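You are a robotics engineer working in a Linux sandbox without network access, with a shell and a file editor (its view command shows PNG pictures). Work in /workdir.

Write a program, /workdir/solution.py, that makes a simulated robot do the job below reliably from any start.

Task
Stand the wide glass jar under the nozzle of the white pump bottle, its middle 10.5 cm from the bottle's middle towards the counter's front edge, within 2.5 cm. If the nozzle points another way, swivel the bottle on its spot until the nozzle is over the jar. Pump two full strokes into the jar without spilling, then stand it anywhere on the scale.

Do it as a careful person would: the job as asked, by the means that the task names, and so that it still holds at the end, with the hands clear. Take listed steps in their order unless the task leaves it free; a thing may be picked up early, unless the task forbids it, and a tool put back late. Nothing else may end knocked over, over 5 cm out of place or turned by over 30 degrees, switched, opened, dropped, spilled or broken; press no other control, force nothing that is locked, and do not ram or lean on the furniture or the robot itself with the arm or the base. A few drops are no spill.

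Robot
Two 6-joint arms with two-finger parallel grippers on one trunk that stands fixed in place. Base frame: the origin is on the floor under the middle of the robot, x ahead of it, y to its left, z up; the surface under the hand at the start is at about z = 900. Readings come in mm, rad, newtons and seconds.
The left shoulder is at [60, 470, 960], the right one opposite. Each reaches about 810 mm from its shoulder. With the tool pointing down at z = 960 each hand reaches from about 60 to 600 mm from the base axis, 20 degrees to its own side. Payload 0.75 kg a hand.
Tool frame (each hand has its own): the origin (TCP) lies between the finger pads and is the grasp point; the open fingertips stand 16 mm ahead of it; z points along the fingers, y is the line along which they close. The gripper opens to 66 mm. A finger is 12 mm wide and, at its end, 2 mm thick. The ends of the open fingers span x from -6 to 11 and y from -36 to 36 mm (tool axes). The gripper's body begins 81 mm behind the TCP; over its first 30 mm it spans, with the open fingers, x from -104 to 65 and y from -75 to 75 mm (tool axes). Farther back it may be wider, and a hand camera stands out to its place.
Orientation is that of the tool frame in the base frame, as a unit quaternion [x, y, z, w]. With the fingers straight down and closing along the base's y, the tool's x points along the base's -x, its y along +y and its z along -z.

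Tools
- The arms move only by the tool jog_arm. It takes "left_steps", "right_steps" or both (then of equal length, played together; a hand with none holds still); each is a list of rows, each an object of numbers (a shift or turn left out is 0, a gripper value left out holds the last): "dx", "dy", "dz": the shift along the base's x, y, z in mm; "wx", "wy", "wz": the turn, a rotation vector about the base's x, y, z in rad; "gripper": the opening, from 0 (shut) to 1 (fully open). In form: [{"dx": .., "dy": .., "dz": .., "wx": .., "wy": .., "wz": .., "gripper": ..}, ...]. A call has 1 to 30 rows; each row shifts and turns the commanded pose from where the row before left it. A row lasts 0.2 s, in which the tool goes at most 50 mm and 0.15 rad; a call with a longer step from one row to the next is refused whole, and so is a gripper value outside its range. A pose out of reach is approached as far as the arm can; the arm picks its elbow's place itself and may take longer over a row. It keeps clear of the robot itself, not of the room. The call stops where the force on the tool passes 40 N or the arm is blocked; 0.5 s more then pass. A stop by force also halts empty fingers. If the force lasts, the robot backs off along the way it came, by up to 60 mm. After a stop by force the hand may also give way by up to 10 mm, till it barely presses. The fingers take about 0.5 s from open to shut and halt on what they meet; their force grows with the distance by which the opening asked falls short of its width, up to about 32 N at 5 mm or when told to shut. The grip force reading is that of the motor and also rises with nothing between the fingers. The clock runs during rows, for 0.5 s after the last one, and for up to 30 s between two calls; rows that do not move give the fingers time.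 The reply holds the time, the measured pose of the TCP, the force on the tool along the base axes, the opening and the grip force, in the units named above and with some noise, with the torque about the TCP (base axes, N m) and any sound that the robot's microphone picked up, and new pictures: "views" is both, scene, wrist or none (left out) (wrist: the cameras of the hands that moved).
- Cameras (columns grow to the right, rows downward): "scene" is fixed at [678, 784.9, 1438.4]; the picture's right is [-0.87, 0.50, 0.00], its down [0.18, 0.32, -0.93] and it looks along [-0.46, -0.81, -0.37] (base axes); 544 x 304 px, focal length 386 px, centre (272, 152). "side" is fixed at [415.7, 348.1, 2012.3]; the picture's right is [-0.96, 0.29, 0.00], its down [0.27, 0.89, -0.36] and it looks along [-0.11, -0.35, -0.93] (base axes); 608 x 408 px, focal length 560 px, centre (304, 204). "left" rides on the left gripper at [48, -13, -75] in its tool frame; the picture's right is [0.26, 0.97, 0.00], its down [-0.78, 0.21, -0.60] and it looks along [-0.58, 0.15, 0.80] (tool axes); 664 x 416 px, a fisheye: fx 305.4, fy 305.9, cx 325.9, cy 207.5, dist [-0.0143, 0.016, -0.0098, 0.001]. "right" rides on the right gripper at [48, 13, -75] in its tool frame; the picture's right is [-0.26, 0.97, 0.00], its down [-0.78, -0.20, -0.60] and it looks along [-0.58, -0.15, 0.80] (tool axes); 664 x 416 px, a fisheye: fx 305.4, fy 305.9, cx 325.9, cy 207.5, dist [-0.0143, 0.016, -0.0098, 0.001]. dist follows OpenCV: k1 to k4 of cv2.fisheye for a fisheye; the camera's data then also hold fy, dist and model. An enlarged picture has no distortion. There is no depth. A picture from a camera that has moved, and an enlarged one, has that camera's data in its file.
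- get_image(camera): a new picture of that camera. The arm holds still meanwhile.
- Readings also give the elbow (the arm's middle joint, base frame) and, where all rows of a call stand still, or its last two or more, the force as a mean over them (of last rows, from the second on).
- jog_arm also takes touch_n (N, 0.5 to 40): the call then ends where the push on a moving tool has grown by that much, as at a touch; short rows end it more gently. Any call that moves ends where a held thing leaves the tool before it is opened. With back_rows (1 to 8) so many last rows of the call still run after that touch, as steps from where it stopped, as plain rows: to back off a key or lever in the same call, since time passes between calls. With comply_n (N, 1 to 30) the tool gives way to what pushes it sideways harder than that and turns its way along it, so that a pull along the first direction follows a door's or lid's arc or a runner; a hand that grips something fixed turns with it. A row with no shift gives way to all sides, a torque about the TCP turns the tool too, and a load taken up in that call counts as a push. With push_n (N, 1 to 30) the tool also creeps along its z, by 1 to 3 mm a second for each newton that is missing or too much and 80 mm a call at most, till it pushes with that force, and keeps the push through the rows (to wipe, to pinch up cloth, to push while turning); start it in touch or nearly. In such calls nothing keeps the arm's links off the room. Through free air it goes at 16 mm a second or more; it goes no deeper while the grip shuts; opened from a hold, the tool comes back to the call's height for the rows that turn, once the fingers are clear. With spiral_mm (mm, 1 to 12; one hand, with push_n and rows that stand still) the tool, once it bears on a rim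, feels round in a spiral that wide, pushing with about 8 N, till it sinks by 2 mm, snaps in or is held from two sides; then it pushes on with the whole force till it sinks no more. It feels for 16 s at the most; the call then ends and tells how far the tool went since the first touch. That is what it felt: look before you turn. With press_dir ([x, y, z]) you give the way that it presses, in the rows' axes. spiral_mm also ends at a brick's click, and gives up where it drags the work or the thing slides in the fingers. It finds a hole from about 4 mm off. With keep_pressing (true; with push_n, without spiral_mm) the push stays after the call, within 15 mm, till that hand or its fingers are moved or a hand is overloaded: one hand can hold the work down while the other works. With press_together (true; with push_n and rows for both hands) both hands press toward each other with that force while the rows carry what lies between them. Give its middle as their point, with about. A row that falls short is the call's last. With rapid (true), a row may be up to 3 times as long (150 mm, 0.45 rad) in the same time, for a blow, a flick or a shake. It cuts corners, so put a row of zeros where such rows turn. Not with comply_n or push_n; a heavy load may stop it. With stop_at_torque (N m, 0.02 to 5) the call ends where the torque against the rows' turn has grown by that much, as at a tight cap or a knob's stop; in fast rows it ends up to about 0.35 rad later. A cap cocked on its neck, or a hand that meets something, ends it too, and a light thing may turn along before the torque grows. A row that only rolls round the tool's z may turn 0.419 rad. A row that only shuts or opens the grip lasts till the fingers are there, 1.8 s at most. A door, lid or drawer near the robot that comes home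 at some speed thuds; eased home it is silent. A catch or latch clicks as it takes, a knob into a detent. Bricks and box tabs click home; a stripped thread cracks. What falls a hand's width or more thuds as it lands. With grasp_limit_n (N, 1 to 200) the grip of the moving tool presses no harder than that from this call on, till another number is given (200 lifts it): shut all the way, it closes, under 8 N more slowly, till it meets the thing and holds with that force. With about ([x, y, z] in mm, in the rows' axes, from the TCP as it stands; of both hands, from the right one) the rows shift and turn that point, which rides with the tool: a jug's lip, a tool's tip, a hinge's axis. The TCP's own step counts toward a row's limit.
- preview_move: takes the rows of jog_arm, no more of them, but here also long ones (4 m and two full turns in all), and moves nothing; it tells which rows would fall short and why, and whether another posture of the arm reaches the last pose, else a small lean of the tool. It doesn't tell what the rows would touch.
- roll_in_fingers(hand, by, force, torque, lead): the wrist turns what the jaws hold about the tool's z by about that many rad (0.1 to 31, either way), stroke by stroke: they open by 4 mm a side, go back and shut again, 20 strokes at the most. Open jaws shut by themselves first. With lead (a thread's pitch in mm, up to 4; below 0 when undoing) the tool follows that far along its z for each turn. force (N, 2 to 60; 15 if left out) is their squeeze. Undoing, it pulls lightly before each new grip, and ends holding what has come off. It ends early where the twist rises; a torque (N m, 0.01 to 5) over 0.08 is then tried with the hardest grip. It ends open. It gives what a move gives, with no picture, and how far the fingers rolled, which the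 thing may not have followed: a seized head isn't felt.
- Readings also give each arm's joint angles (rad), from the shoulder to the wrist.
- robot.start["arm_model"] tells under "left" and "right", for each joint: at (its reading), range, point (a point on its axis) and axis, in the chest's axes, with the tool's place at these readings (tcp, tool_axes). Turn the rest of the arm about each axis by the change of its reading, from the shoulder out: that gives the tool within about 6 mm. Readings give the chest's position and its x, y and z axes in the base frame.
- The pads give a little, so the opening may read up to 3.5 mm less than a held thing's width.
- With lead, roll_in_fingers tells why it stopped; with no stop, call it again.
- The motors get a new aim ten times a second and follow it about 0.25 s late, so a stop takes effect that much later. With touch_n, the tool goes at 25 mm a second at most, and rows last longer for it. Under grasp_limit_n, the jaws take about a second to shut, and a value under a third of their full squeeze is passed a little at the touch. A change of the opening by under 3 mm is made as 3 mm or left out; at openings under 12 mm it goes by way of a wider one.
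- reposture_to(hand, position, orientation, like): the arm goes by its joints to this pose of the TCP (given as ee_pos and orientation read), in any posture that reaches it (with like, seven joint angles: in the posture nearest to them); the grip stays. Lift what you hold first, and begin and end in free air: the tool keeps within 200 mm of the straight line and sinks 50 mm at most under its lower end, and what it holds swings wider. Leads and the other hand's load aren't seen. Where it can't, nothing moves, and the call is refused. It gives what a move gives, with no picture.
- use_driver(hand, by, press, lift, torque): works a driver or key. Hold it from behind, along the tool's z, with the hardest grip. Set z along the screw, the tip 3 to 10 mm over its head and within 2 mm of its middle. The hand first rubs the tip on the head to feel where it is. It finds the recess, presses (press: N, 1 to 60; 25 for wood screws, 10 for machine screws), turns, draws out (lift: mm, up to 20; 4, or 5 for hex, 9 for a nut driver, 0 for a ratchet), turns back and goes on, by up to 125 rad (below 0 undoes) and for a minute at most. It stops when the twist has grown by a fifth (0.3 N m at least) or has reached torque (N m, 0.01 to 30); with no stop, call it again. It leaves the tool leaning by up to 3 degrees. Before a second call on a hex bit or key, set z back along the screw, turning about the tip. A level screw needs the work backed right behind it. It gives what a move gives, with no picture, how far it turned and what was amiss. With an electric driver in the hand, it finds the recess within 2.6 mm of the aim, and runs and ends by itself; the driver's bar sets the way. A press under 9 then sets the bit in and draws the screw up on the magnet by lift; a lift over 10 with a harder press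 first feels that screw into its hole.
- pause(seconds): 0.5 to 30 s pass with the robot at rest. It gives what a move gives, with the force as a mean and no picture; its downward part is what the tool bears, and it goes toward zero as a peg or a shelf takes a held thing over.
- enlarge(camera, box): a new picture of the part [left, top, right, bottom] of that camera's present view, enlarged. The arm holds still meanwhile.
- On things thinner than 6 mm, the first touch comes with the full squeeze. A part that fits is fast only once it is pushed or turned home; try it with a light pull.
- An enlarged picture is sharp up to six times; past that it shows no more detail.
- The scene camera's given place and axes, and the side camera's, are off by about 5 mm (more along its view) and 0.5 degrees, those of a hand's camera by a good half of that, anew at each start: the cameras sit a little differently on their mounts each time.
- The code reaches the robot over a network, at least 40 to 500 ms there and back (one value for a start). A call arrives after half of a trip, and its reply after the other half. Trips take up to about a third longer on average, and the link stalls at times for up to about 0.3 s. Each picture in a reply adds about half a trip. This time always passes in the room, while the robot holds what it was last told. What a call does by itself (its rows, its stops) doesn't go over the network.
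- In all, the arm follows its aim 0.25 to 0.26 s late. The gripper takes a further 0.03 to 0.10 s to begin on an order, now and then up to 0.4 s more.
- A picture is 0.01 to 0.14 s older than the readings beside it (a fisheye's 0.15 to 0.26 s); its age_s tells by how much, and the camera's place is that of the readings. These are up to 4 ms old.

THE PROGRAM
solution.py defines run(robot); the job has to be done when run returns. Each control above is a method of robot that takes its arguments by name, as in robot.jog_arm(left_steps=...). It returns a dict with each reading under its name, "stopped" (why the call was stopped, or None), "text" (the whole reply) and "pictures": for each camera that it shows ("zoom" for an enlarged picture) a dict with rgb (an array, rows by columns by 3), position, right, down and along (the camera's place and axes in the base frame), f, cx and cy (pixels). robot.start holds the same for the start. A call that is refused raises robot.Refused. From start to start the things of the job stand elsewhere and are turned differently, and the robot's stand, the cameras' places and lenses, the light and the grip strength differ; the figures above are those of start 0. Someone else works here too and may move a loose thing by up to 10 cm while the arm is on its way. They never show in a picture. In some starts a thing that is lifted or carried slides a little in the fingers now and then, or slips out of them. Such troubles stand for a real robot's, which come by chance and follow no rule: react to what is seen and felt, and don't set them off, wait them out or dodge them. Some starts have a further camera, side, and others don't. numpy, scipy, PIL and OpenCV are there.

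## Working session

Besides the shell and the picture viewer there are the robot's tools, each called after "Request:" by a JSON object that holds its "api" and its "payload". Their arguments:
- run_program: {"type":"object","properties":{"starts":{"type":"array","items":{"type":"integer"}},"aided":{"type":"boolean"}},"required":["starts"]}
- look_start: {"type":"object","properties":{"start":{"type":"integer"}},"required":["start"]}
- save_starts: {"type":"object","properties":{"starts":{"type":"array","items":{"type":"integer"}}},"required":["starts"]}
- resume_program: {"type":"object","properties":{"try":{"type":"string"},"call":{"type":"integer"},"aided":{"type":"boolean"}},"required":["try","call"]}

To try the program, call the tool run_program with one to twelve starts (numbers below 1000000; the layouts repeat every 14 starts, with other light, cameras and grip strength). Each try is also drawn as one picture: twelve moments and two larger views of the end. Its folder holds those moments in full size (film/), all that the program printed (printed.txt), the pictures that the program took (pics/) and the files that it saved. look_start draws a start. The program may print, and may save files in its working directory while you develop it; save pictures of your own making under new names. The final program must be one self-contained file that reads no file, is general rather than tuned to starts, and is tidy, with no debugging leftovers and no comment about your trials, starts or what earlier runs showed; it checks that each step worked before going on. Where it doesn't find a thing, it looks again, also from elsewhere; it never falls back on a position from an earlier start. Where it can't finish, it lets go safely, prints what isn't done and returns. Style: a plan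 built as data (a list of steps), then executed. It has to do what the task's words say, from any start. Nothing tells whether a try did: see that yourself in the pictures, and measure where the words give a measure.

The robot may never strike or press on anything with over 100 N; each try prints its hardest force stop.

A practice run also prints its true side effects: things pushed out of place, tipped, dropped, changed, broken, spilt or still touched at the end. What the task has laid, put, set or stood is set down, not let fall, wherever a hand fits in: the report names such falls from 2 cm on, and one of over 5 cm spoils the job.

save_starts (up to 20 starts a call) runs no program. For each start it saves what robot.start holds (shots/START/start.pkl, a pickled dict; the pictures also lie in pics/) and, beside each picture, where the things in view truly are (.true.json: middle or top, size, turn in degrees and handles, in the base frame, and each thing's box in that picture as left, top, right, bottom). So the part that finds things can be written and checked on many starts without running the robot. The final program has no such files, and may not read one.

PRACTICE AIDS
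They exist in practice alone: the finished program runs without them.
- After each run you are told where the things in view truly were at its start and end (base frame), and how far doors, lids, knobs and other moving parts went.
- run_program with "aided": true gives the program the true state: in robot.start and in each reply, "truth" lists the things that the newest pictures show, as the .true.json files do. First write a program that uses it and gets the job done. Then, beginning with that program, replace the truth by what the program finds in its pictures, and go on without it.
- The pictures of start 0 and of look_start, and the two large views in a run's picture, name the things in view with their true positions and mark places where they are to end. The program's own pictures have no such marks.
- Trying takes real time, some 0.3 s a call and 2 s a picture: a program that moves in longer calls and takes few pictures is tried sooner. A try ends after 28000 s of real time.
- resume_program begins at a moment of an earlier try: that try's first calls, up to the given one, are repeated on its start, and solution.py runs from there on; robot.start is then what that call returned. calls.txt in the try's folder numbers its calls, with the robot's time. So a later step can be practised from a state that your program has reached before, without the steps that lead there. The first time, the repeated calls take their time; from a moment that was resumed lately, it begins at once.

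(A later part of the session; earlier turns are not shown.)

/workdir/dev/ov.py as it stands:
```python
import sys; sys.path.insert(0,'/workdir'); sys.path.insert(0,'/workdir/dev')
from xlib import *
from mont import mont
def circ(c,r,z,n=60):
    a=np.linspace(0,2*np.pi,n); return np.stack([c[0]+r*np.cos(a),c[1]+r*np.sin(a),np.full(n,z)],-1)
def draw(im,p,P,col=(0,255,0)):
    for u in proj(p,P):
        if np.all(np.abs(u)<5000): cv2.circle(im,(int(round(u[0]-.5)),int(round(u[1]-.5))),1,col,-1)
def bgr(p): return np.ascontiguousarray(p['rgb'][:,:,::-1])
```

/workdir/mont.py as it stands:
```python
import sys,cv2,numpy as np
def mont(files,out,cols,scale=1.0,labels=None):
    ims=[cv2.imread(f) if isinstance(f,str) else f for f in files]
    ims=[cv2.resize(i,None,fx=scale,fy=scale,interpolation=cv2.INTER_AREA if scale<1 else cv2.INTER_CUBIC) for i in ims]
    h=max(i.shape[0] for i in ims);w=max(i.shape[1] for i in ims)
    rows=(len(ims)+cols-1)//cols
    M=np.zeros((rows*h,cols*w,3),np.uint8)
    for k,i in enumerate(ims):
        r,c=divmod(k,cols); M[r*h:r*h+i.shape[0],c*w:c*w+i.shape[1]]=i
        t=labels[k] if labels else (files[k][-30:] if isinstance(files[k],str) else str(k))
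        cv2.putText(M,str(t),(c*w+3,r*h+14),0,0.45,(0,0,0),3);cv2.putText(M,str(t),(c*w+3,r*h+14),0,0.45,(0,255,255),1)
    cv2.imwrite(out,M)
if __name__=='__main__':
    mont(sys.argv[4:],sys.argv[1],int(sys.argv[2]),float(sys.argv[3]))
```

View /workdir/v/a.png

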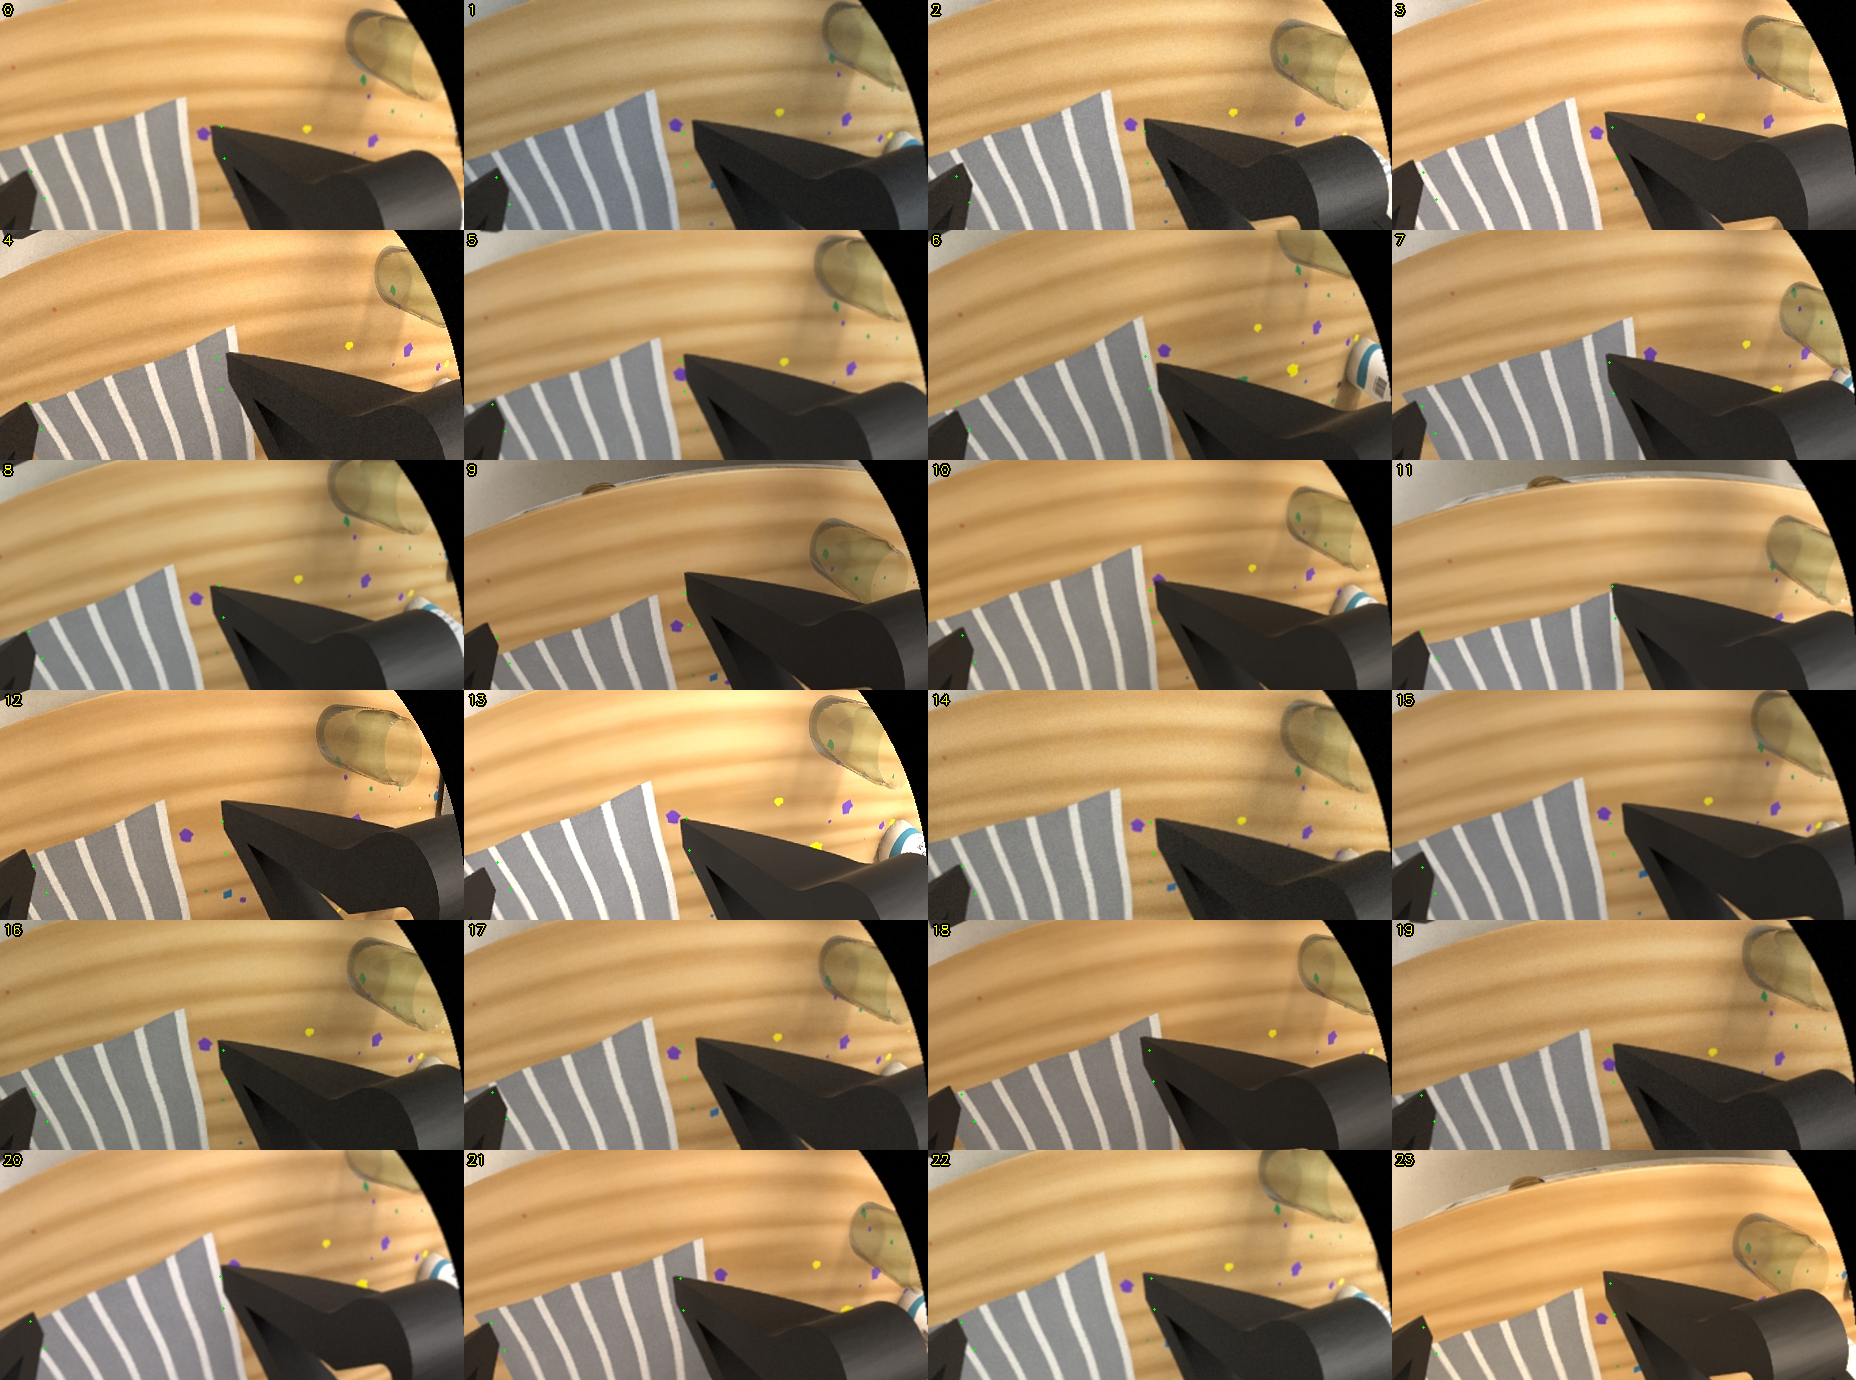

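```bash
cd /workdir; cat > dev/vis.py <<'E'
import cv2
import numpy as np
from scipy import ndimage
from scipy.spatial.transform import Rotation

UP = np.array([0.0, 0.0, 1.0])
COUNTER_Z = 900.0
LIGHT, WARMTH, GREEN, SEEN = range(4)


def unit(v):
    return v / (np.linalg.norm(v, axis=-1, keepdims=True) + 1e-9)


class View:
    def __init__(self, picture, hidden=()):
        self.picture = picture
        self.eye = np.array(picture["position"], float)
        self.axes = np.column_stack([picture[k] for k in ("right", "down", "along")])
        self.fisheye = picture.get("model") == "fisheye"
        r, g, b = np.moveaxis(np.log(picture["rgb"].astype(np.float32) + 8), 2, 0)
        seen = np.ones(g.shape, np.float32)
        if self.fisheye:
            rows, cols = np.indices(g.shape)
            seen[np.hypot(cols - picture["cx"], rows - picture["cy"]) > 1.06 * picture["f"]] = 0
        for solid in hidden:
            cv2.fillConvexPoly(seen, cv2.convexHull(self.pixels(solid).astype(np.int32)), 0)
        light = (r + g + b) / 3
        self.bright = np.percentile(light[seen > 0], 80)
        self.cues = np.dstack([light - self.bright, r - b, 1.5 * g - r - 0.5 * b, seen]).astype(np.float32)
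        self.blurred = {}

    def pixels(self, points):
        p = self.picture
        x, y, z = np.moveaxis(((points - self.eye) @ self.axes).astype(np.float32), -1, 0)
        if self.fisheye:
            off = np.hypot(x, y) + 1e-6
            angle = np.minimum(np.arctan2(off, z), 1.5)
            gain = angle * np.polyval([*p["dist"][::-1], 1], angle ** 2) / off
        else:
            gain = 1 / np.maximum(z, 1)
        return np.stack([p["cx"] - 0.5 + p["f"] * gain * x, p["cy"] - 0.5 + p.get("fy", p["f"]) * gain * y], -1).astype(np.float32)

    def pixel_size(self, point):
        return np.linalg.norm(point - self.eye) / self.picture["f"]

    def sample(self, points, blur):
        blur = round(max(0.6, blur), 1)
        if blur not in self.blurred:
            self.blurred[blur] = cv2.GaussianBlur(self.cues, (0, 0), blur)
        return cv2.remap(self.blurred[blur], self.pixels(points), None, cv2.INTER_LINEAR)


class Turned:
    """Outline of a solid of revolution with a profile of (radius, height) corners."""

    def __init__(self, profile, spacing=9.0):
        corners = np.array(profile, float)
        along = np.diff(corners, axis=0)
        lengths = np.linalg.norm(along, axis=1)
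        normals = unit(along[:, ::-1] * [1, -1])
        flanks, rings = [], []
        for start, step, length, normal in zip(corners, along, lengths, normals):
            n = int(np.ceil(length / spacing))
            if normal[0] > 0.1:
                flanks += [[*(start + step * (i + 0.5) / n), *normal, length / n, side] for i in range(n) for side in (-1, 1)]
        for corner, before, after in zip(corners[1:], normals, normals[1:]):
            n = int(np.ceil(2 * np.pi * corner[0] / spacing))
            if before[0] * after[1] > before[1] * after[0]:
                rings += [[*corner, *before, *after, 2 * np.pi * corner[0] / n, 2 * np.pi * i / n] for i in range(n)]
        self.flanks, self.rings = np.array(flanks).T, np.array(rings).T

    def outline(self, eyes):
        """Points, outward normals and apparent lengths, for eyes (n, 3) in the solid's own frame."""
        far, high = np.hypot(eyes[:, :1], eyes[:, 1:2]) + 1e-6, eyes[:, 2:]
        r, z, nr, nz, length, side = self.flanks
        cos = (nr * r + nz * (z - high)) / (nr * far)
        flank = r, z, nr, nz, side * np.arccos(np.clip(cos, -1, 1)), length * (abs(cos) < 1), -nz, 0, nr
        r, z, nr, nz, mr, mz, length, turn = self.rings
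        out, up = far * np.cos(turn) - r, high - z
        a, b = nr * out + nz * up, mr * out + mz * up
        ring = r, z, abs(b) * nr + abs(a) * mr, abs(b) * nz + abs(a) * mz, turn, length * (a * b < 0), 0, 1, 0
        r, z, nr, nz, turn, length, tr, tt, tz = (np.hstack(pair) for pair in zip(np.broadcast_arrays(*flank), np.broadcast_arrays(*ring)))
        keep = length.any(axis=0)
        r, z, nr, nz, turn, length, tr, tt, tz = (v[:, keep] for v in (r, z, nr, nz, turn, length, tr, tt, tz))
        turn = turn + np.arctan2(eyes[:, 1:2], eyes[:, :1])
        c, s = np.cos(turn), np.sin(turn)
        points = np.stack([r * c, r * s, z], -1)
        tangents = np.stack([tr * c - tt * s, tr * s + tt * c, tz], -1)
        across = np.cross(tangents, unit(points - eyes[:, None]))
        normals = unit(across) * np.sign(np.sum(across * np.stack([nr * c, nr * s, nz], -1), -1, keepdims=True))
        return points, normals, length * np.linalg.norm(across, axis=-1)


def jar_evidence(inside, outside):
    step = inside - outside
    glassy = (abs(step[..., LIGHT] + 0.2) < 0.55) & (abs(step[..., WARMTH]) < 0.4) & (inside[..., LIGHT] > -1.4)
    return glassy * (0.55 * np.tanh(step[..., GREEN] / 0.03) - 0.45 * np.tanh(step[..., LIGHT] / 0.12))


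def bottle_evidence(inside, outside):
    step = inside - outside
    white = np.clip((0.6 - inside[..., WARMTH]) / 0.2, 0, 1) * (inside[..., LIGHT] > -1.0)
    return white * np.tanh(np.hypot(np.minimum(step[..., WARMTH], 0) / 0.35, step[..., LIGHT] / 0.4)) - 0.3 * (1 - white)


class Model:
    def __init__(self, shape, evidence, centre):
        self.shape, self.evidence, self.centre = shape, evidence, np.array([0, 0, centre])

    def frames(self, poses):
        turns = Rotation.from_rotvec(poses[:, 3:] * [1, 1, 0]) * Rotation.from_rotvec(poses[:, 3:] * UP)
        axes = turns.as_matrix()
        return poses[:, :3] + self.centre - axes @ self.centre, axes

    def outline(self, view, poses):
        feet, axes = self.frames(poses)
        points, normals, weights = self.shape.outline(np.einsum("ni,nij->nj", view.eye - feet, axes))
        return feet[:, None] + points @ axes.transpose(0, 2, 1), normals @ axes.transpose(0, 2, 1), weights

    def score(self, view, poses, slack):
        if len(poses) > 2000:
            return np.concatenate([self.score(view, part, slack) for part in np.array_split(poses, len(poses) // 2000 + 1)])
        points, normals, weights = self.outline(view, poses)
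        pixel = view.pixel_size(poses[:, :3].mean(0) + self.centre)
        reach = max(slack, 1.3 * pixel)
        inside, outside = (view.sample(points + side * reach * normals, 0.5 * reach / pixel) for side in (-1, 1))
        seen = weights * (np.minimum(inside[..., SEEN], outside[..., SEEN]) > 0.9)
        return np.sum(seen * self.evidence(inside, outside), 1) / (0.65 * seen.sum(1) + 0.35 * weights.sum(1) + 1e-6)


JAR = Model(Turned([(0, 1), (41.5, 1), (42, 91), (38, 102), (38, 115), (35.5, 115), (35.5, 102)]), jar_evidence, 115)
BOTTLE = Model(Turned([(0, 0), (47, 0), (47, 132), (41, 146), (16, 170), (16, 183), (5, 183), (5, 210), (15.5, 210), (15.5, 221), (12, 226), (0, 226)]), bottle_evidence, 113)


def refine(score, guess, spread, slacks, prior=None, count=250):
    """Cross-entropy search for the pose with the best score."""
    noise = np.random.default_rng(0)
    best, free = np.array(guess, float), np.flatnonzero(spread)
    cov = np.diag(np.array(spread, float)[free] ** 2)
    for slack in slacks:
        poses = np.tile(best, (count, 1))
        poses[1:, free] += noise.multivariate_normal(np.zeros(len(free)), cov, count - 1)
        merit = score(poses, slack) - (prior(poses) if prior else 0)
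        elite = poses[np.argsort(-merit)[:count // 10]]
        best = elite[:count // 25].mean(0)
        off = (elite - best)[:, free]
        cov = 0.25 * cov + 0.9 * off.T @ off / len(off)
    return best, score(best[None], slacks[-1])[0]
E
cat > dev/t7.py <<'E'
from ov import *
from vis import *
import os,json,time
S=sorted(int(x) for x in os.listdir('shots'))
def truth(s):
    T={t['name']:t for t in json.load(open(f'shots/{s}/pics/000_scene.true.json'))['things']}
    return np.array(T['rinsing jar']['centre'][:2]),np.array(T['pouring medium pump']['handles'][0][:2]),np.array(T['kitchen scale']['centre'][:2])
xs,ys=np.meshgrid(np.arange(200,760,7.),np.arange(-420,420,7.)); G=np.zeros((xs.size,6)); G[:,0]=xs.ravel();G[:,1]=ys.ravel();G[:,2]=900
if __name__=='__main__':
  for s in S[:int(sys.argv[1])]:
    d=pickle.load(open(f'shots/{s}/start.pkl','rb')); J,B,_=truth(s); line=f'{s:3d}'
    t=time.time()
    for name,M,C in (('J',JAR,J),('B',BOTTLE,B)):
        for c in('scene','side'):
            v=View(d['pictures'][c]); sc=M.score(v,G,4); dist=np.hypot(*(G[:,:2]-C).T)
            i=np.argmax(np.where(dist<35,sc,-9)); k=np.argmax(np.where(dist>60,sc,-9))
            p,f=refine(lambda P,sl:M.score(v,P,sl),G[i],[5,5,0,0,0,0],[3,2,2,1],count=100)
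            line+=f' | {name}{c} {sc[i]:.2f}/{sc[k]:.2f} {f:.2f} e({p[0]-C[0]:4.0f},{p[1]-C[1]:4.0f})'
    print(line,round(time.time()-t,1))
E
python3 dev/t7.py 30
```

```text
  0 | Jscene 0.60/0.27 0.64 e(   4,   3) | Jside 0.60/0.20 0.68 e( -10,   4) | Bscene 0.45/0.36 0.47 e(   4,   1) | Bside 0.59/0.41 0.61 e(  -9,   2) 1.3
  1 | Jscene 0.67/0.31 0.72 e(  -7,  13) | Jside 0.68/0.24 0.81 e(   3,   2) | Bscene 0.66/0.45 0.75 e(  -7,  20) | Bside 0.73/0.32 0.69 e(   3,   2) 1.3
  2 | Jscene 0.77/0.27 0.76 e(   1,   7) | Jside 0.49/0.19 0.59 e(   4,   3) | Bscene 0.68/0.33 0.73 e(   4,  12) | Bside 0.74/0.26 0.73 e(   6,   4) 1.4
  3 | Jscene 0.39/0.29 0.41 e(  10, -17) | Jside 0.63/0.19 0.66 e(  -5,  -4) | Bscene 0.59/0.38 0.55 e(   5, -15) | Bside 0.70/0.30 0.72 e(  -2,  -3) 1.3
  4 | Jscene 0.71/0.26 0.77 e( -18,  15) | Jside 0.73/0.20 0.69 e(  -5,  -5) | Bscene 0.67/0.39 0.68 e( -14,  26) | Bside 0.65/0.35 0.65 e(  -5,  -4) 1.4
  5 | Jscene 0.61/0.28 0.63 e(  -3, -16) | Jside 0.55/0.23 0.57 e(  10,  -2) | Bscene 0.58/0.38 0.60 e(   2, -12) | Bside 0.71/0.25 0.70 e(  15,   0) 1.4
  6 | Jscene 0.58/0.36 0.56 e(  12, -13) | Jside 0.55/0.20 0.60 e(  -7, -10) | Bscene 0.68/0.34 0.66 e(  10, -14) | Bside 0.65/0.38 0.63 e(  -5,  -6) 1.3
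  7 | Jscene 0.61/0.40 0.62 e(   5,  -1) | Jside 0.66/0.27 0.73 e(   3,  -5) | Bscene 0.68/0.36 0.73 e(   5,  -0) | Bside 0.63/0.36 0.60 e(   2,  -3) 1.3
  8 | Jscene 0.45/0.38 0.49 e(  -2, -34) | Jside 0.65/0.20 0.80 e(  -9,  -1) | Bscene 0.56/0.36 0.62 e(   3, -24) | Bside 0.66/0.30 0.65 e(  -9,   0) 1.3
  9 | Jscene 0.57/0.30 0.60 e(  -9,  20) | Jside 0.54/0.23 0.59 e(   8,  -5) | Bscene 0.54/0.50 0.61 e(  -8,  30) | Bside 0.76/0.27 0.72 e(   9,  -1) 1.2
 10 | Jscene 0.73/0.44 0.72 e(  -8,  11) | Jside 0.70/0.29 0.74 e(   6,   2) | Bscene 0.66/0.47 0.68 e( -10,  20) | Bside 0.61/0.34 0.59 e(   8,   1) 1.2
 11 | Jscene 0.70/0.31 0.73 e( -11,   2) | Jside 0.61/0.21 0.71 e(  -6,   1) | Bscene 0.73/0.36 0.74 e( -10,   6) | Bside 0.58/0.32 0.61 e(  -4,   2) 1.2
 12 | Jscene 0.62/0.29 0.65 e( -13,  22) | Jside 0.55/0.24 0.62 e(   5,  -3) | Bscene 0.64/0.51 0.63 e(  -7,  32) | Bside 0.70/0.30 0.76 e(   6,  -3) 1.2
 13 | Jscene 0.75/0.34 0.74 e(  -2,   2) | Jside 0.62/0.21 0.71 e(   3,   5) | Bscene 0.77/0.28 0.76 e(  -0,  10) | Bside 0.73/0.29 0.74 e(   3,   6) 1.2
 14 | Jscene 0.58/0.30 0.60 e(  -8, -12) | Jside 0.56/0.23 0.67 e(   6,  -2) | Bscene 0.60/0.36 0.64 e(  -3, -12) | Bside 0.73/0.27 0.74 e(   6,  -1) 1.1
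 15 | Jscene 0.60/0.30 0.62 e(  11,   7) | Jside 0.72/0.24 0.75 e(  -0,  -3) | Bscene 0.77/0.38 0.75 e(  16,   8) | Bside 0.71/0.26 0.72 e(  -2,  -2) 1.2
 16 | Jscene 0.63/0.29 0.68 e(  -2,  13) | Jside 0.69/0.23 0.72 e(   2,   1) | Bscene 0.73/0.35 0.72 e(  -0,  19) | Bside 0.78/0.33 0.75 e(   2,   5) 1.1
 17 | Jscene 0.29/0.25 0.37 e(   8,  -4) | Jside 0.65/0.24 0.78 e(   3,  -1) | Bscene 0.74/0.31 0.72 e(   7,   2) | Bside 0.79/0.31 0.76 e(   4,   1) 1.1
 18 | Jscene 0.62/0.27 0.64 e(  -1,  17) | Jside 0.67/0.19 0.70 e(   1,   9) | Bscene 0.47/0.37 0.58 e(   1,  32) | Bside 0.55/0.43 0.59 e(   2,  10) 1.3
 19 | Jscene 0.55/0.24 0.60 e(  -1,  -2) | Jside 0.63/0.24 0.63 e(   5,  -5) | Bscene 0.73/0.22 0.73 e(   1,   2) | Bside 0.77/0.28 0.73 e(   7,  -5) 1.3
 20 | Jscene 0.74/0.44 0.76 e(   2, -10) | Jside 0.67/0.24 0.66 e(  -5,  -6) | Bscene 0.53/0.48 0.55 e(   7, -14) | Bside 0.73/0.29 0.70 e(  -4,  -5) 1.4
 21 | Jscene 0.58/0.44 0.65 e(  -7,   1) | Jside 0.75/0.21 0.77 e(   1,   1) | Bscene 0.65/0.37 0.63 e(  -5,   1) | Bside 0.63/0.32 0.62 e(   2,   2) 1.3
 22 | Jscene 0.53/0.27 0.58 e( -16,  11) | Jside 0.59/0.19 0.63 e(  -2,   2) | Bscene 0.65/0.39 0.70 e( -11,  22) | Bside 0.69/0.29 0.73 e(   1,   3) 1.2
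 23 | Jscene 0.68/0.33 0.74 e(   4,   6) | Jside 0.57/0.26 0.64 e(   4,  -3) | Bscene 0.60/0.35 0.60 e(   3,  11) | Bside 0.76/0.29 0.72 e(   2,  -1) 1.2
 24 | Jscene 0.57/0.38 0.65 e(  -5,   5) | Jside 0.49/0.23 0.71 e(   3,  -5) | Bscene 0.72/0.47 0.71 e(  -2,   5) | Bside 0.75/0.42 0.71 e(   3,  -4) 1.2
 25 | Jscene 0.59/0.37 0.67 e(   4,  -0) | Jside 0.63/0.23 0.74 e(   4,  -3) | Bscene 0.69/0.33 0.67 e(   6,   5) | Bside 0.71/0.34 0.66 e(   7,  -2) 1.2
 26 | Jscene 0.55/0.35 0.55 e(  -5,  14) | Jside 0.79/0.26 0.78 e(  -4,   3) | Bscene 0.56/0.44 0.55 e(  -2,  18) | Bside 0.57/0.38 0.60 e(  -4,   4) 1.1
 27 | Jscene 0.71/0.33 0.73 e(  -4,   2) | Jside 0.59/0.20 0.68 e(  -6,  10) | Bscene 0.63/0.37 0.61 e(  -1,   6) | Bside 0.72/0.30 0.71 e(  -8,  10) 1.2
 28 | Jscene 0.66/0.26 0.69 e( -14,  12) | Jside 0.60/0.20 0.77 e(   4,   2) | Bscene 0.71/0.35 0.67 e( -12,  17) | Bside 0.61/0.30 0.65 e(   5,   3) 1.2
 29 | Jscene 0.64/0.31 0.69 e(   7,  14) | Jside 0.63/0.24 0.69 e(   3,   1) | Bscene 0.60/0.37 0.61 e(   8,  14) | Bside 0.76/0.37 0.73 e(   3,   2) 1.3
```

```bash
cd /workdir; cat > dev/t8.py <<'E'
from ov import *
from vis import *
import os
from scipy.optimize import least_squares
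S=sorted(int(x) for x in os.listdir('shots'))
# edge points near the finger tips, per picture; camera data in the tool frame
data=[]
for s in S:
    d=pickle.load(open(f'shots/{s}/start.pkl','rb'))
    for h in('left','right'):
        p=dict(d['pictures'][h]); P=np.array(d[h+'_ee_pos']);R=Rot.from_quat(d[h+'_orientation']).as_matrix()
        p['position']=R.T@(p['position']-P)
        for k in('right','down','along'): p[k]=R.T@p[k]
        data.append((s,h,p,View(p)))
print(np.mean([p['position'] for s,h,p,v in data if h=='right'],0),np.std([p['position'] for s,h,p,v in data if h=='right'],0))
def pts(m,w=33):
    out=[];
    for sg in(1,-1):
        C=m*[1,sg,1]+[0,sg*w,0]; mid=(C[0]+C[3])/2
        for a,b,n in ((0,1,10),(1,2,4),(2,3,10)):
            t=(np.arange(n)+.5)[:,None]/n; out.append(np.stack([C[a]+(C[b]-C[a])*t,np.tile(unit(C[b]-C[a]),(n,1)),np.tile(mid,(n,1))],1))
    return np.concatenate(out)
def score(v,m,sh,sl):
    q=pts(m); P,T,M=q[:,0],q[:,1],q[:,2]; N=unit(np.cross(T,P-v.eye)); N*=np.sign(np.sum(N*(P-M),-1,keepdims=True))
    X=P+sh[:,None,:3]; px=0.3
    i,o=(v.sample(X+k*sl*N,0.5*sl/px)[...,0] for k in(-1,1))
    return np.mean(np.tanh((np.exp(o)-np.exp(i))/0.6),1)
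m=np.array([[19,17,-20],[6,0.5,16],[-6,0,16],[-19,4,-20.]])
for it in range(4):
    sh=[refine(lambda P,sl:score(v,m,P,sl),np.zeros(3),[3,3,3],[3,2,1.5,1,1,.7,.5,.5],count=150) for s,h,p,v in data]
    F=np.array([f for _,f in sh]); sh=np.array([x for x,_ in sh]); mean=np.median(sh,0); print(it,mean.round(2),sh.std(0).round(2),F.mean().round(3),F.min().round(2),m.round(1).tolist())
    m=m+mean*[1,0,1]; sh=sh-mean*[1,0,1]
    free=[(0,1),(1,0),(1,1),(2,0),(2,1),(3,1)]
    def sc(P,sl):
        r=[]
        for x in P:
            mm=m.copy()
            for k,ij in enumerate(free): mm[ij]+=x[k]
            r.append(np.mean([score(v,mm,sh[i][None],sl)[0] for i,(s,h,p,v) in enumerate(data) if i%3==0]))
        return np.array(r)
    x,f=refine(sc,np.zeros(6),[1,.6,.6,.6,.6,1],[.8,.6,.5,.5],count=50)
    for k,ij in enumerate(free): m[ij]+=x[k]
print(m.round(2))
ims=[]
for i,(s,h,p,v) in enumerate(data[:12]):
    im=cv2.resize(bgr(p),None,fx=2,fy=2)
    for u in v.pixels(pts(m)[:,0]+sh[i]): cv2.circle(im,(int(u[0]*2+1),int(u[1]*2+1)),1,(0,255,0),-1)
    ims.append(im[180:520,300:1000]); print(s,h,sh[i].round(1),F[i].round(2))
mont(ims,'v/a.png',3,0.9)
E
python3 dev/t8.py
```

```text
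bash:  2061 Killed                     python3 dev/t8.py
```

View /workdir/v/a.png

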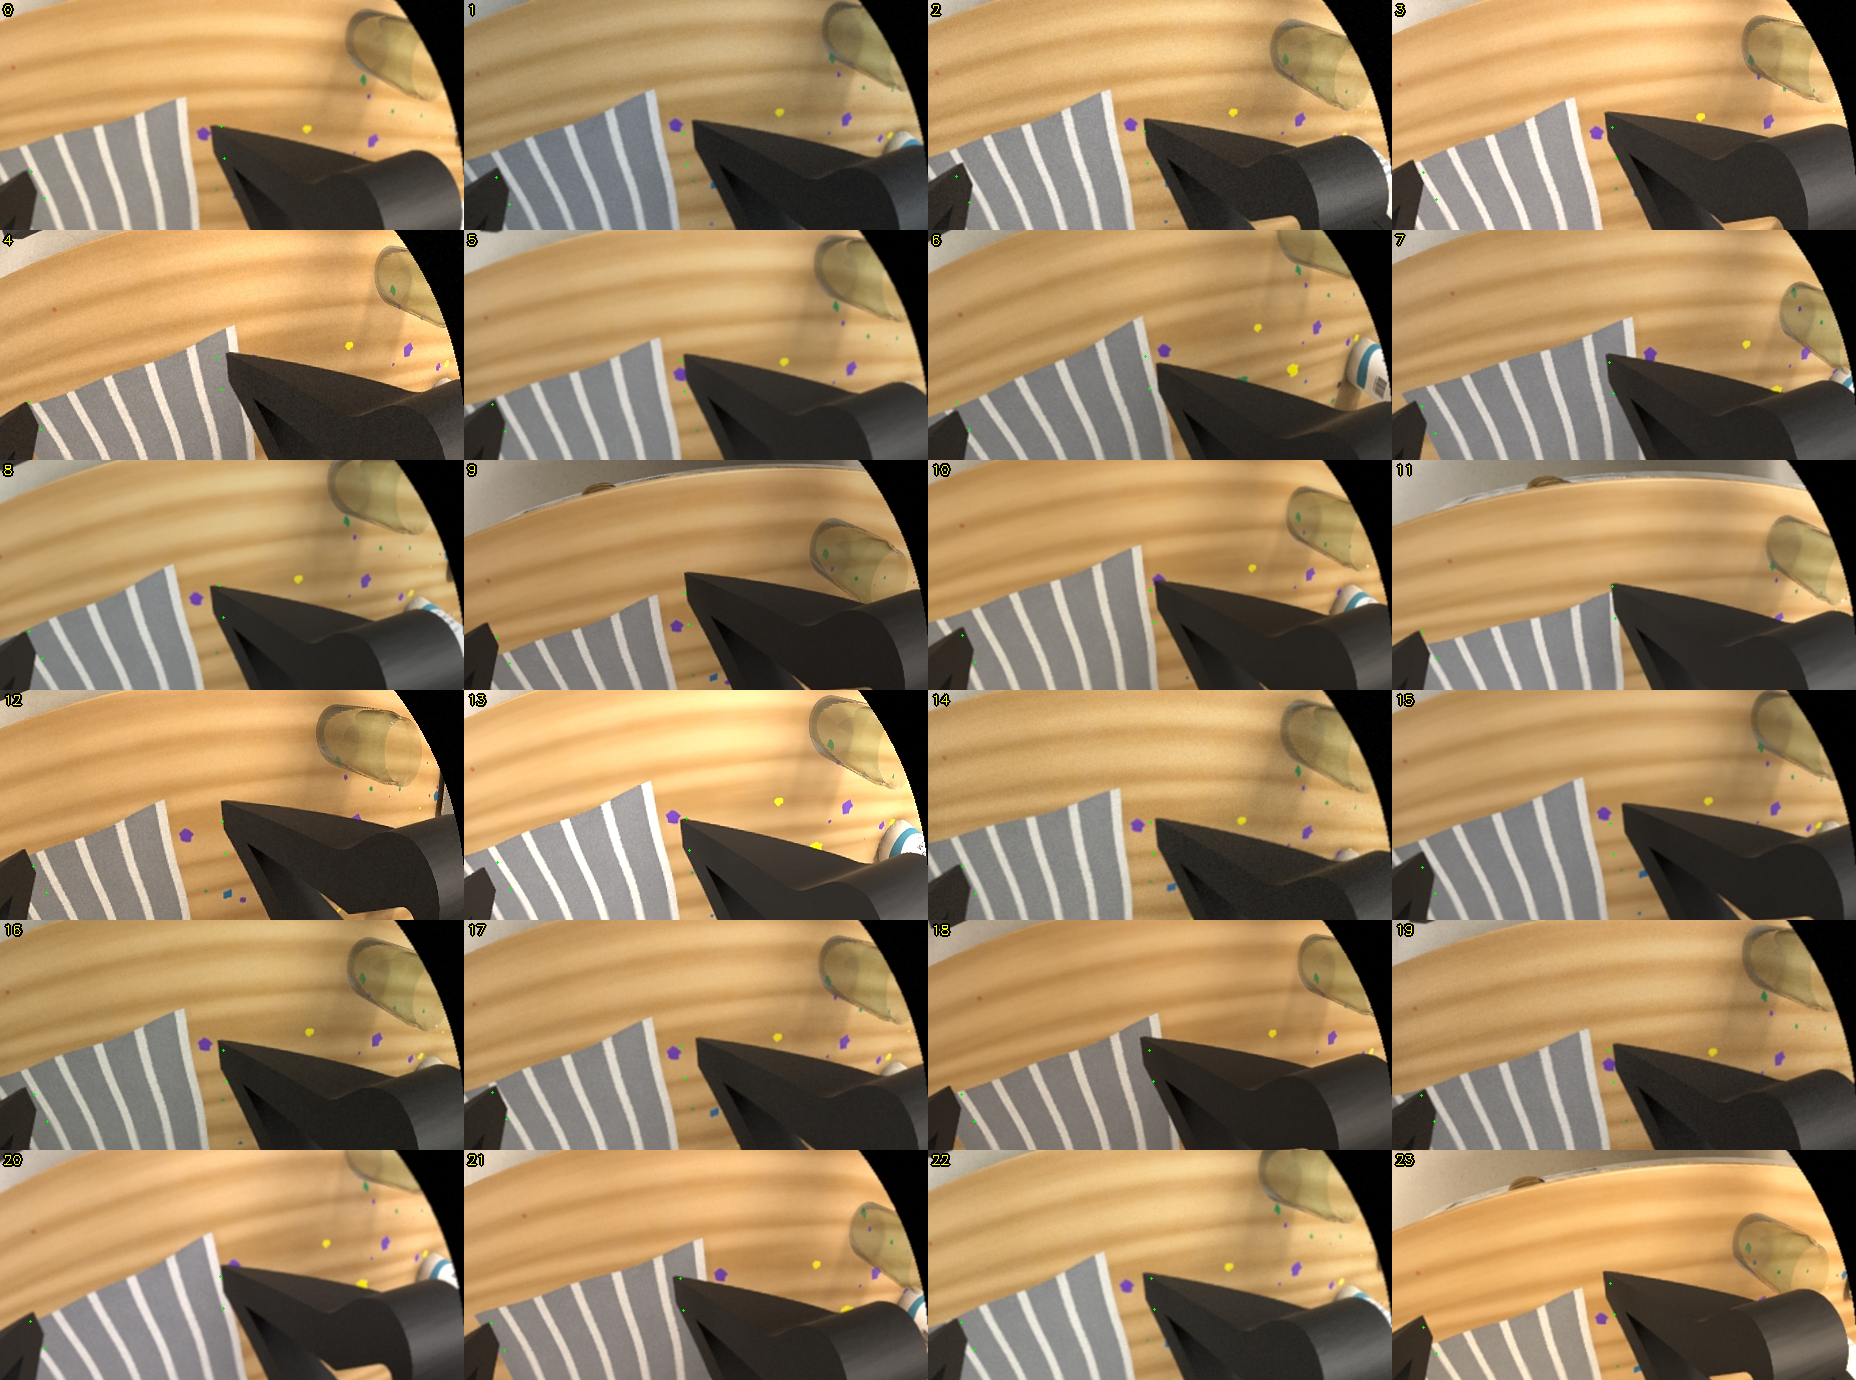

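```bash
cd /workdir; sed -i 's/data.append((s,h,p,View(p)))/v=View(p); v.cues=np.ascontiguousarray(v.cues[:300,:520,0]); data.append((s,h,p,v))/; s/0.5\*sl\/px)\[...,0\]/0.5*sl\/px)/' dev/t8.py; time python3 dev/t8.py
```

```text
[ 48.17436125  12.64262789 -74.10382011] [0.85846367 0.76725759 0.15571161]
0 [ 3.12 -0.46 -2.95] [2.61 1.96 3.67] 0.338 0.25 [[19.0, 17.0, -20.0], [6.0, 0.5, 16.0], [-6.0, 0.0, 16.0], [-19.0, 4.0, -20.0]]
1 [ 0.22 -0.53  1.97] [2.59 1.98 3.07] 0.395 0.32 [[22.1, 16.9, -23.0], [8.3, -0.4, 13.0], [-2.5, 0.0, 13.0], [-15.9, 4.0, -23.0]]
2 [-0.05 -0.54  0.05] [2.59 1.98 3.09] 0.411 0.33 [[22.3, 14.3, -21.0], [8.2, -0.5, 15.0], [-1.6, -0.1, 15.0], [-15.7, 4.0, -21.0]]
3 [ 0.   -0.54  0.08] [2.6  1.98 3.01] 0.415 0.33 [[22.3, 12.6, -20.9], [8.1, -0.5, 15.1], [-1.7, -0.2, 15.1], [-15.7, 4.1, -20.9]]
[[ 22.29   8.79 -20.85]
 [  8.41  -0.59  15.15]
 [ -2.04  -0.08  15.15]
 [-15.71   4.11 -20.85]]
0 left [ 0.7 -2.4 -5.2] 0.4
0 right [-2.9 -3.1  3.1] 0.37
1 left [-0.4 -0.6 -3.1] 0.42
1 right [ 2.   3.1 -0.6] 0.4
2 left [-0.9  2.7  1.1] 0.48
2 right [-0.5  1.5  6.4] 0.44
3 left [-6.4  1.1  3.5] 0.35
3 right [ 3.2 -2.2  0.7] 0.44
4 left [-0.7 -0.1  2.5] 0.42
4 right [ 0.3  2.  -4. ] 0.44
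5 left [-1.4  0.7 -2.1] 0.4
5 right [-1.1  1.3  1.2] 0.38
real	0m14.382s
user	0m13.163s
sys	0m1.264s
```

View /workdir/v/a.png

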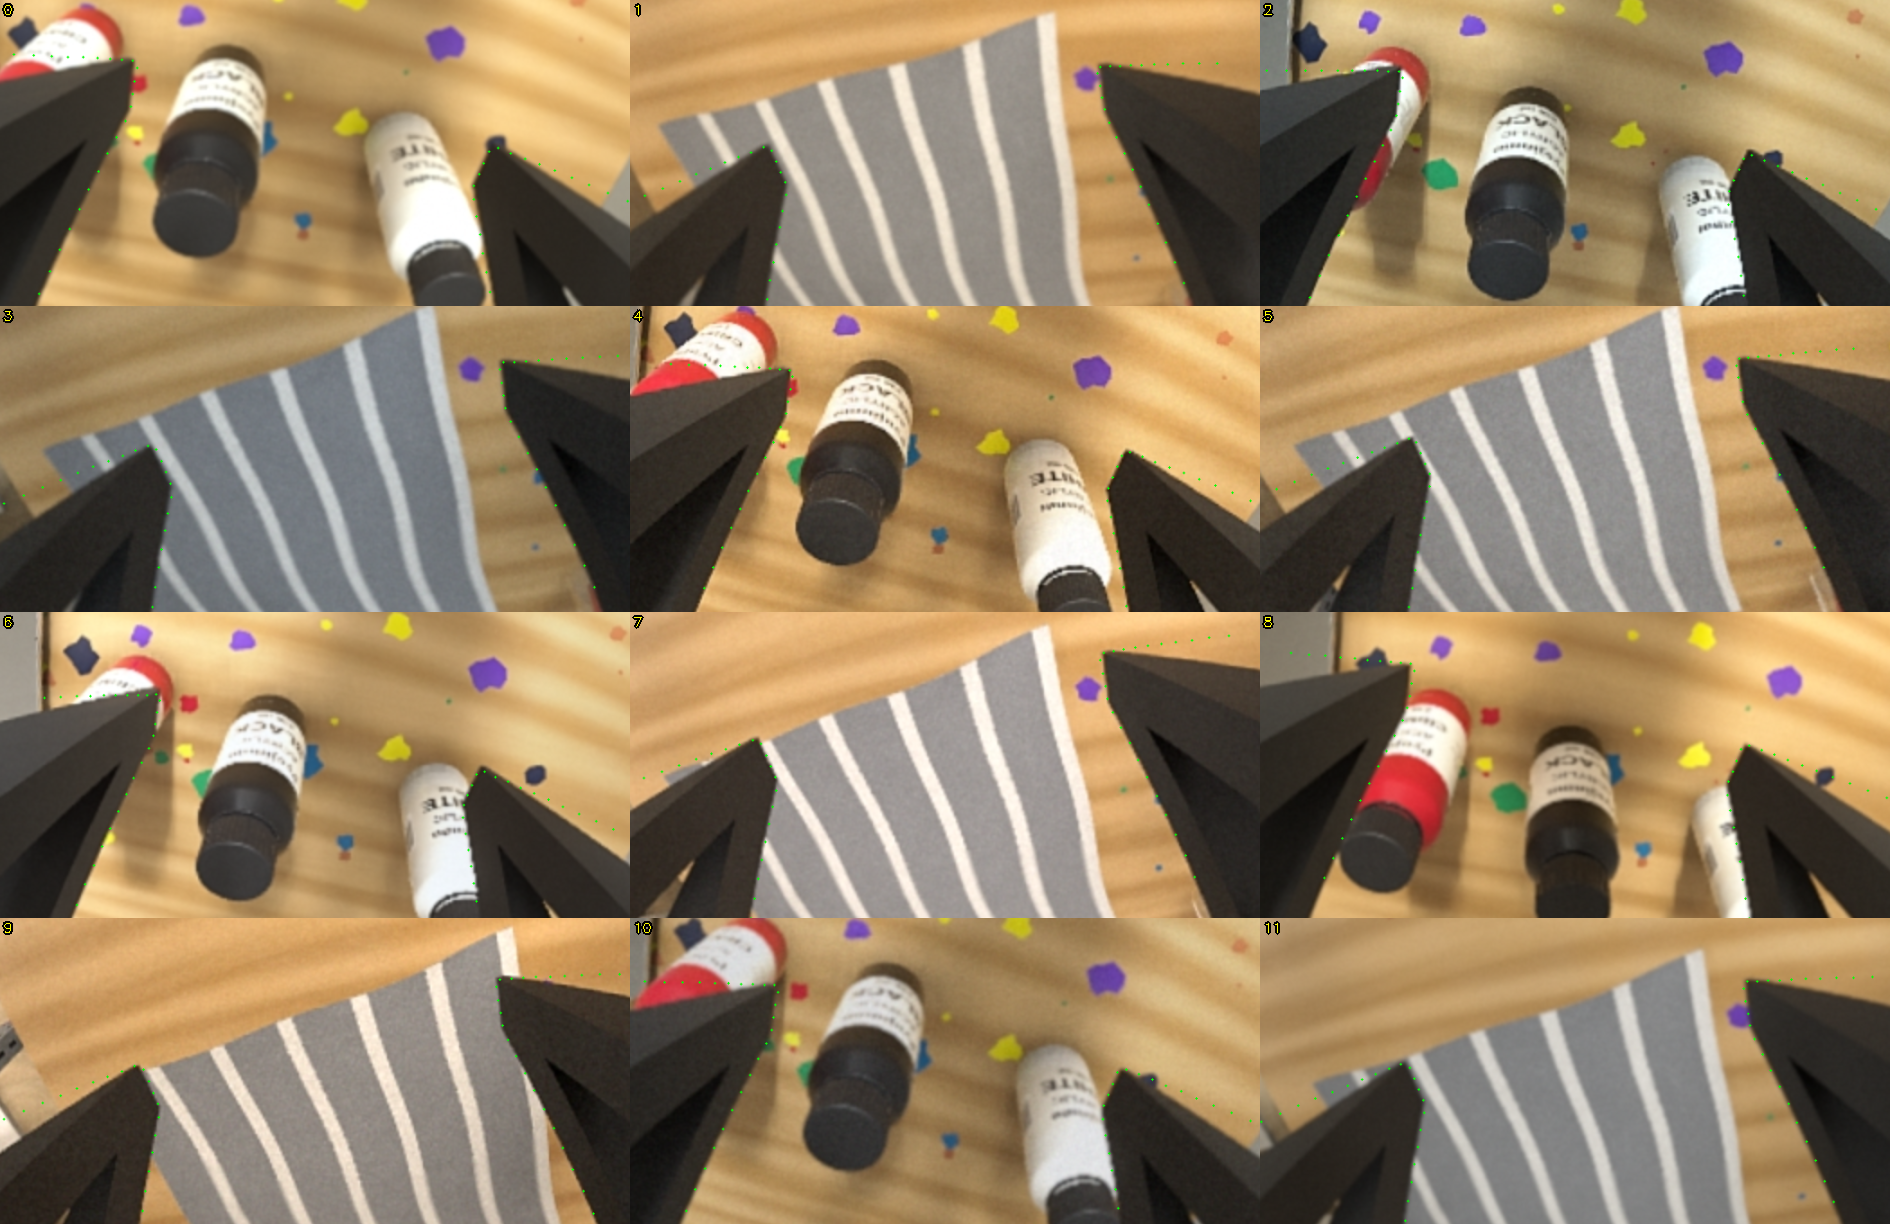

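```bash
cd /workdir; sed -i 's/^m=np.array.*/m=np.array([[16,15,-21],[8.3,1,15.5],[-2.3,0,15.5],[-15.7,4,-21.]])/; s/free=\[(0,1),/free=[(0,0),/' dev/t8.py; python3 dev/t8.py | head -9; python3 - <<'E'
import cv2
a=cv2.imread('/workdir/v/a.png'); cv2.imwrite('/workdir/v/a.png',a[:612])
E
```

```text
[ 48.17436125  12.64262789 -74.10382011] [0.85846367 0.76725759 0.15571161]
0 [ 0.25 -0.48  1.53] [2.55 1.99 3.07] 0.554 0.47 [[16.0, 15.0, -21.0], [8.3, 1.0, 15.5], [-2.3, 0.0, 15.5], [-15.7, 4.0, -21.0]]
1 [-0.03 -0.5  -0.02] [2.55 1.99 3.07] 0.575 0.49 [[16.5, 15.0, -19.5], [8.4, 0.5, 17.0], [-1.9, 0.2, 17.0], [-15.4, 4.0, -19.5]]
2 [ 0.04 -0.51 -0.08] [2.54 1.99 3.07] 0.574 0.49 [[16.5, 15.0, -19.5], [8.3, 0.2, 17.0], [-2.0, 0.2, 17.0], [-15.5, 4.0, -19.5]]
3 [ 0.06 -0.52 -0.12] [2.54 1.99 3.07] 0.577 0.49 [[16.4, 15.0, -19.6], [8.4, 0.2, 16.9], [-1.9, 0.2, 16.9], [-15.4, 4.0, -19.6]]
[[ 16.45  15.   -19.69]
 [  8.49   0.37  16.81]
 [ -1.73   0.08  16.81]
 [-15.38   3.92 -19.69]]
```

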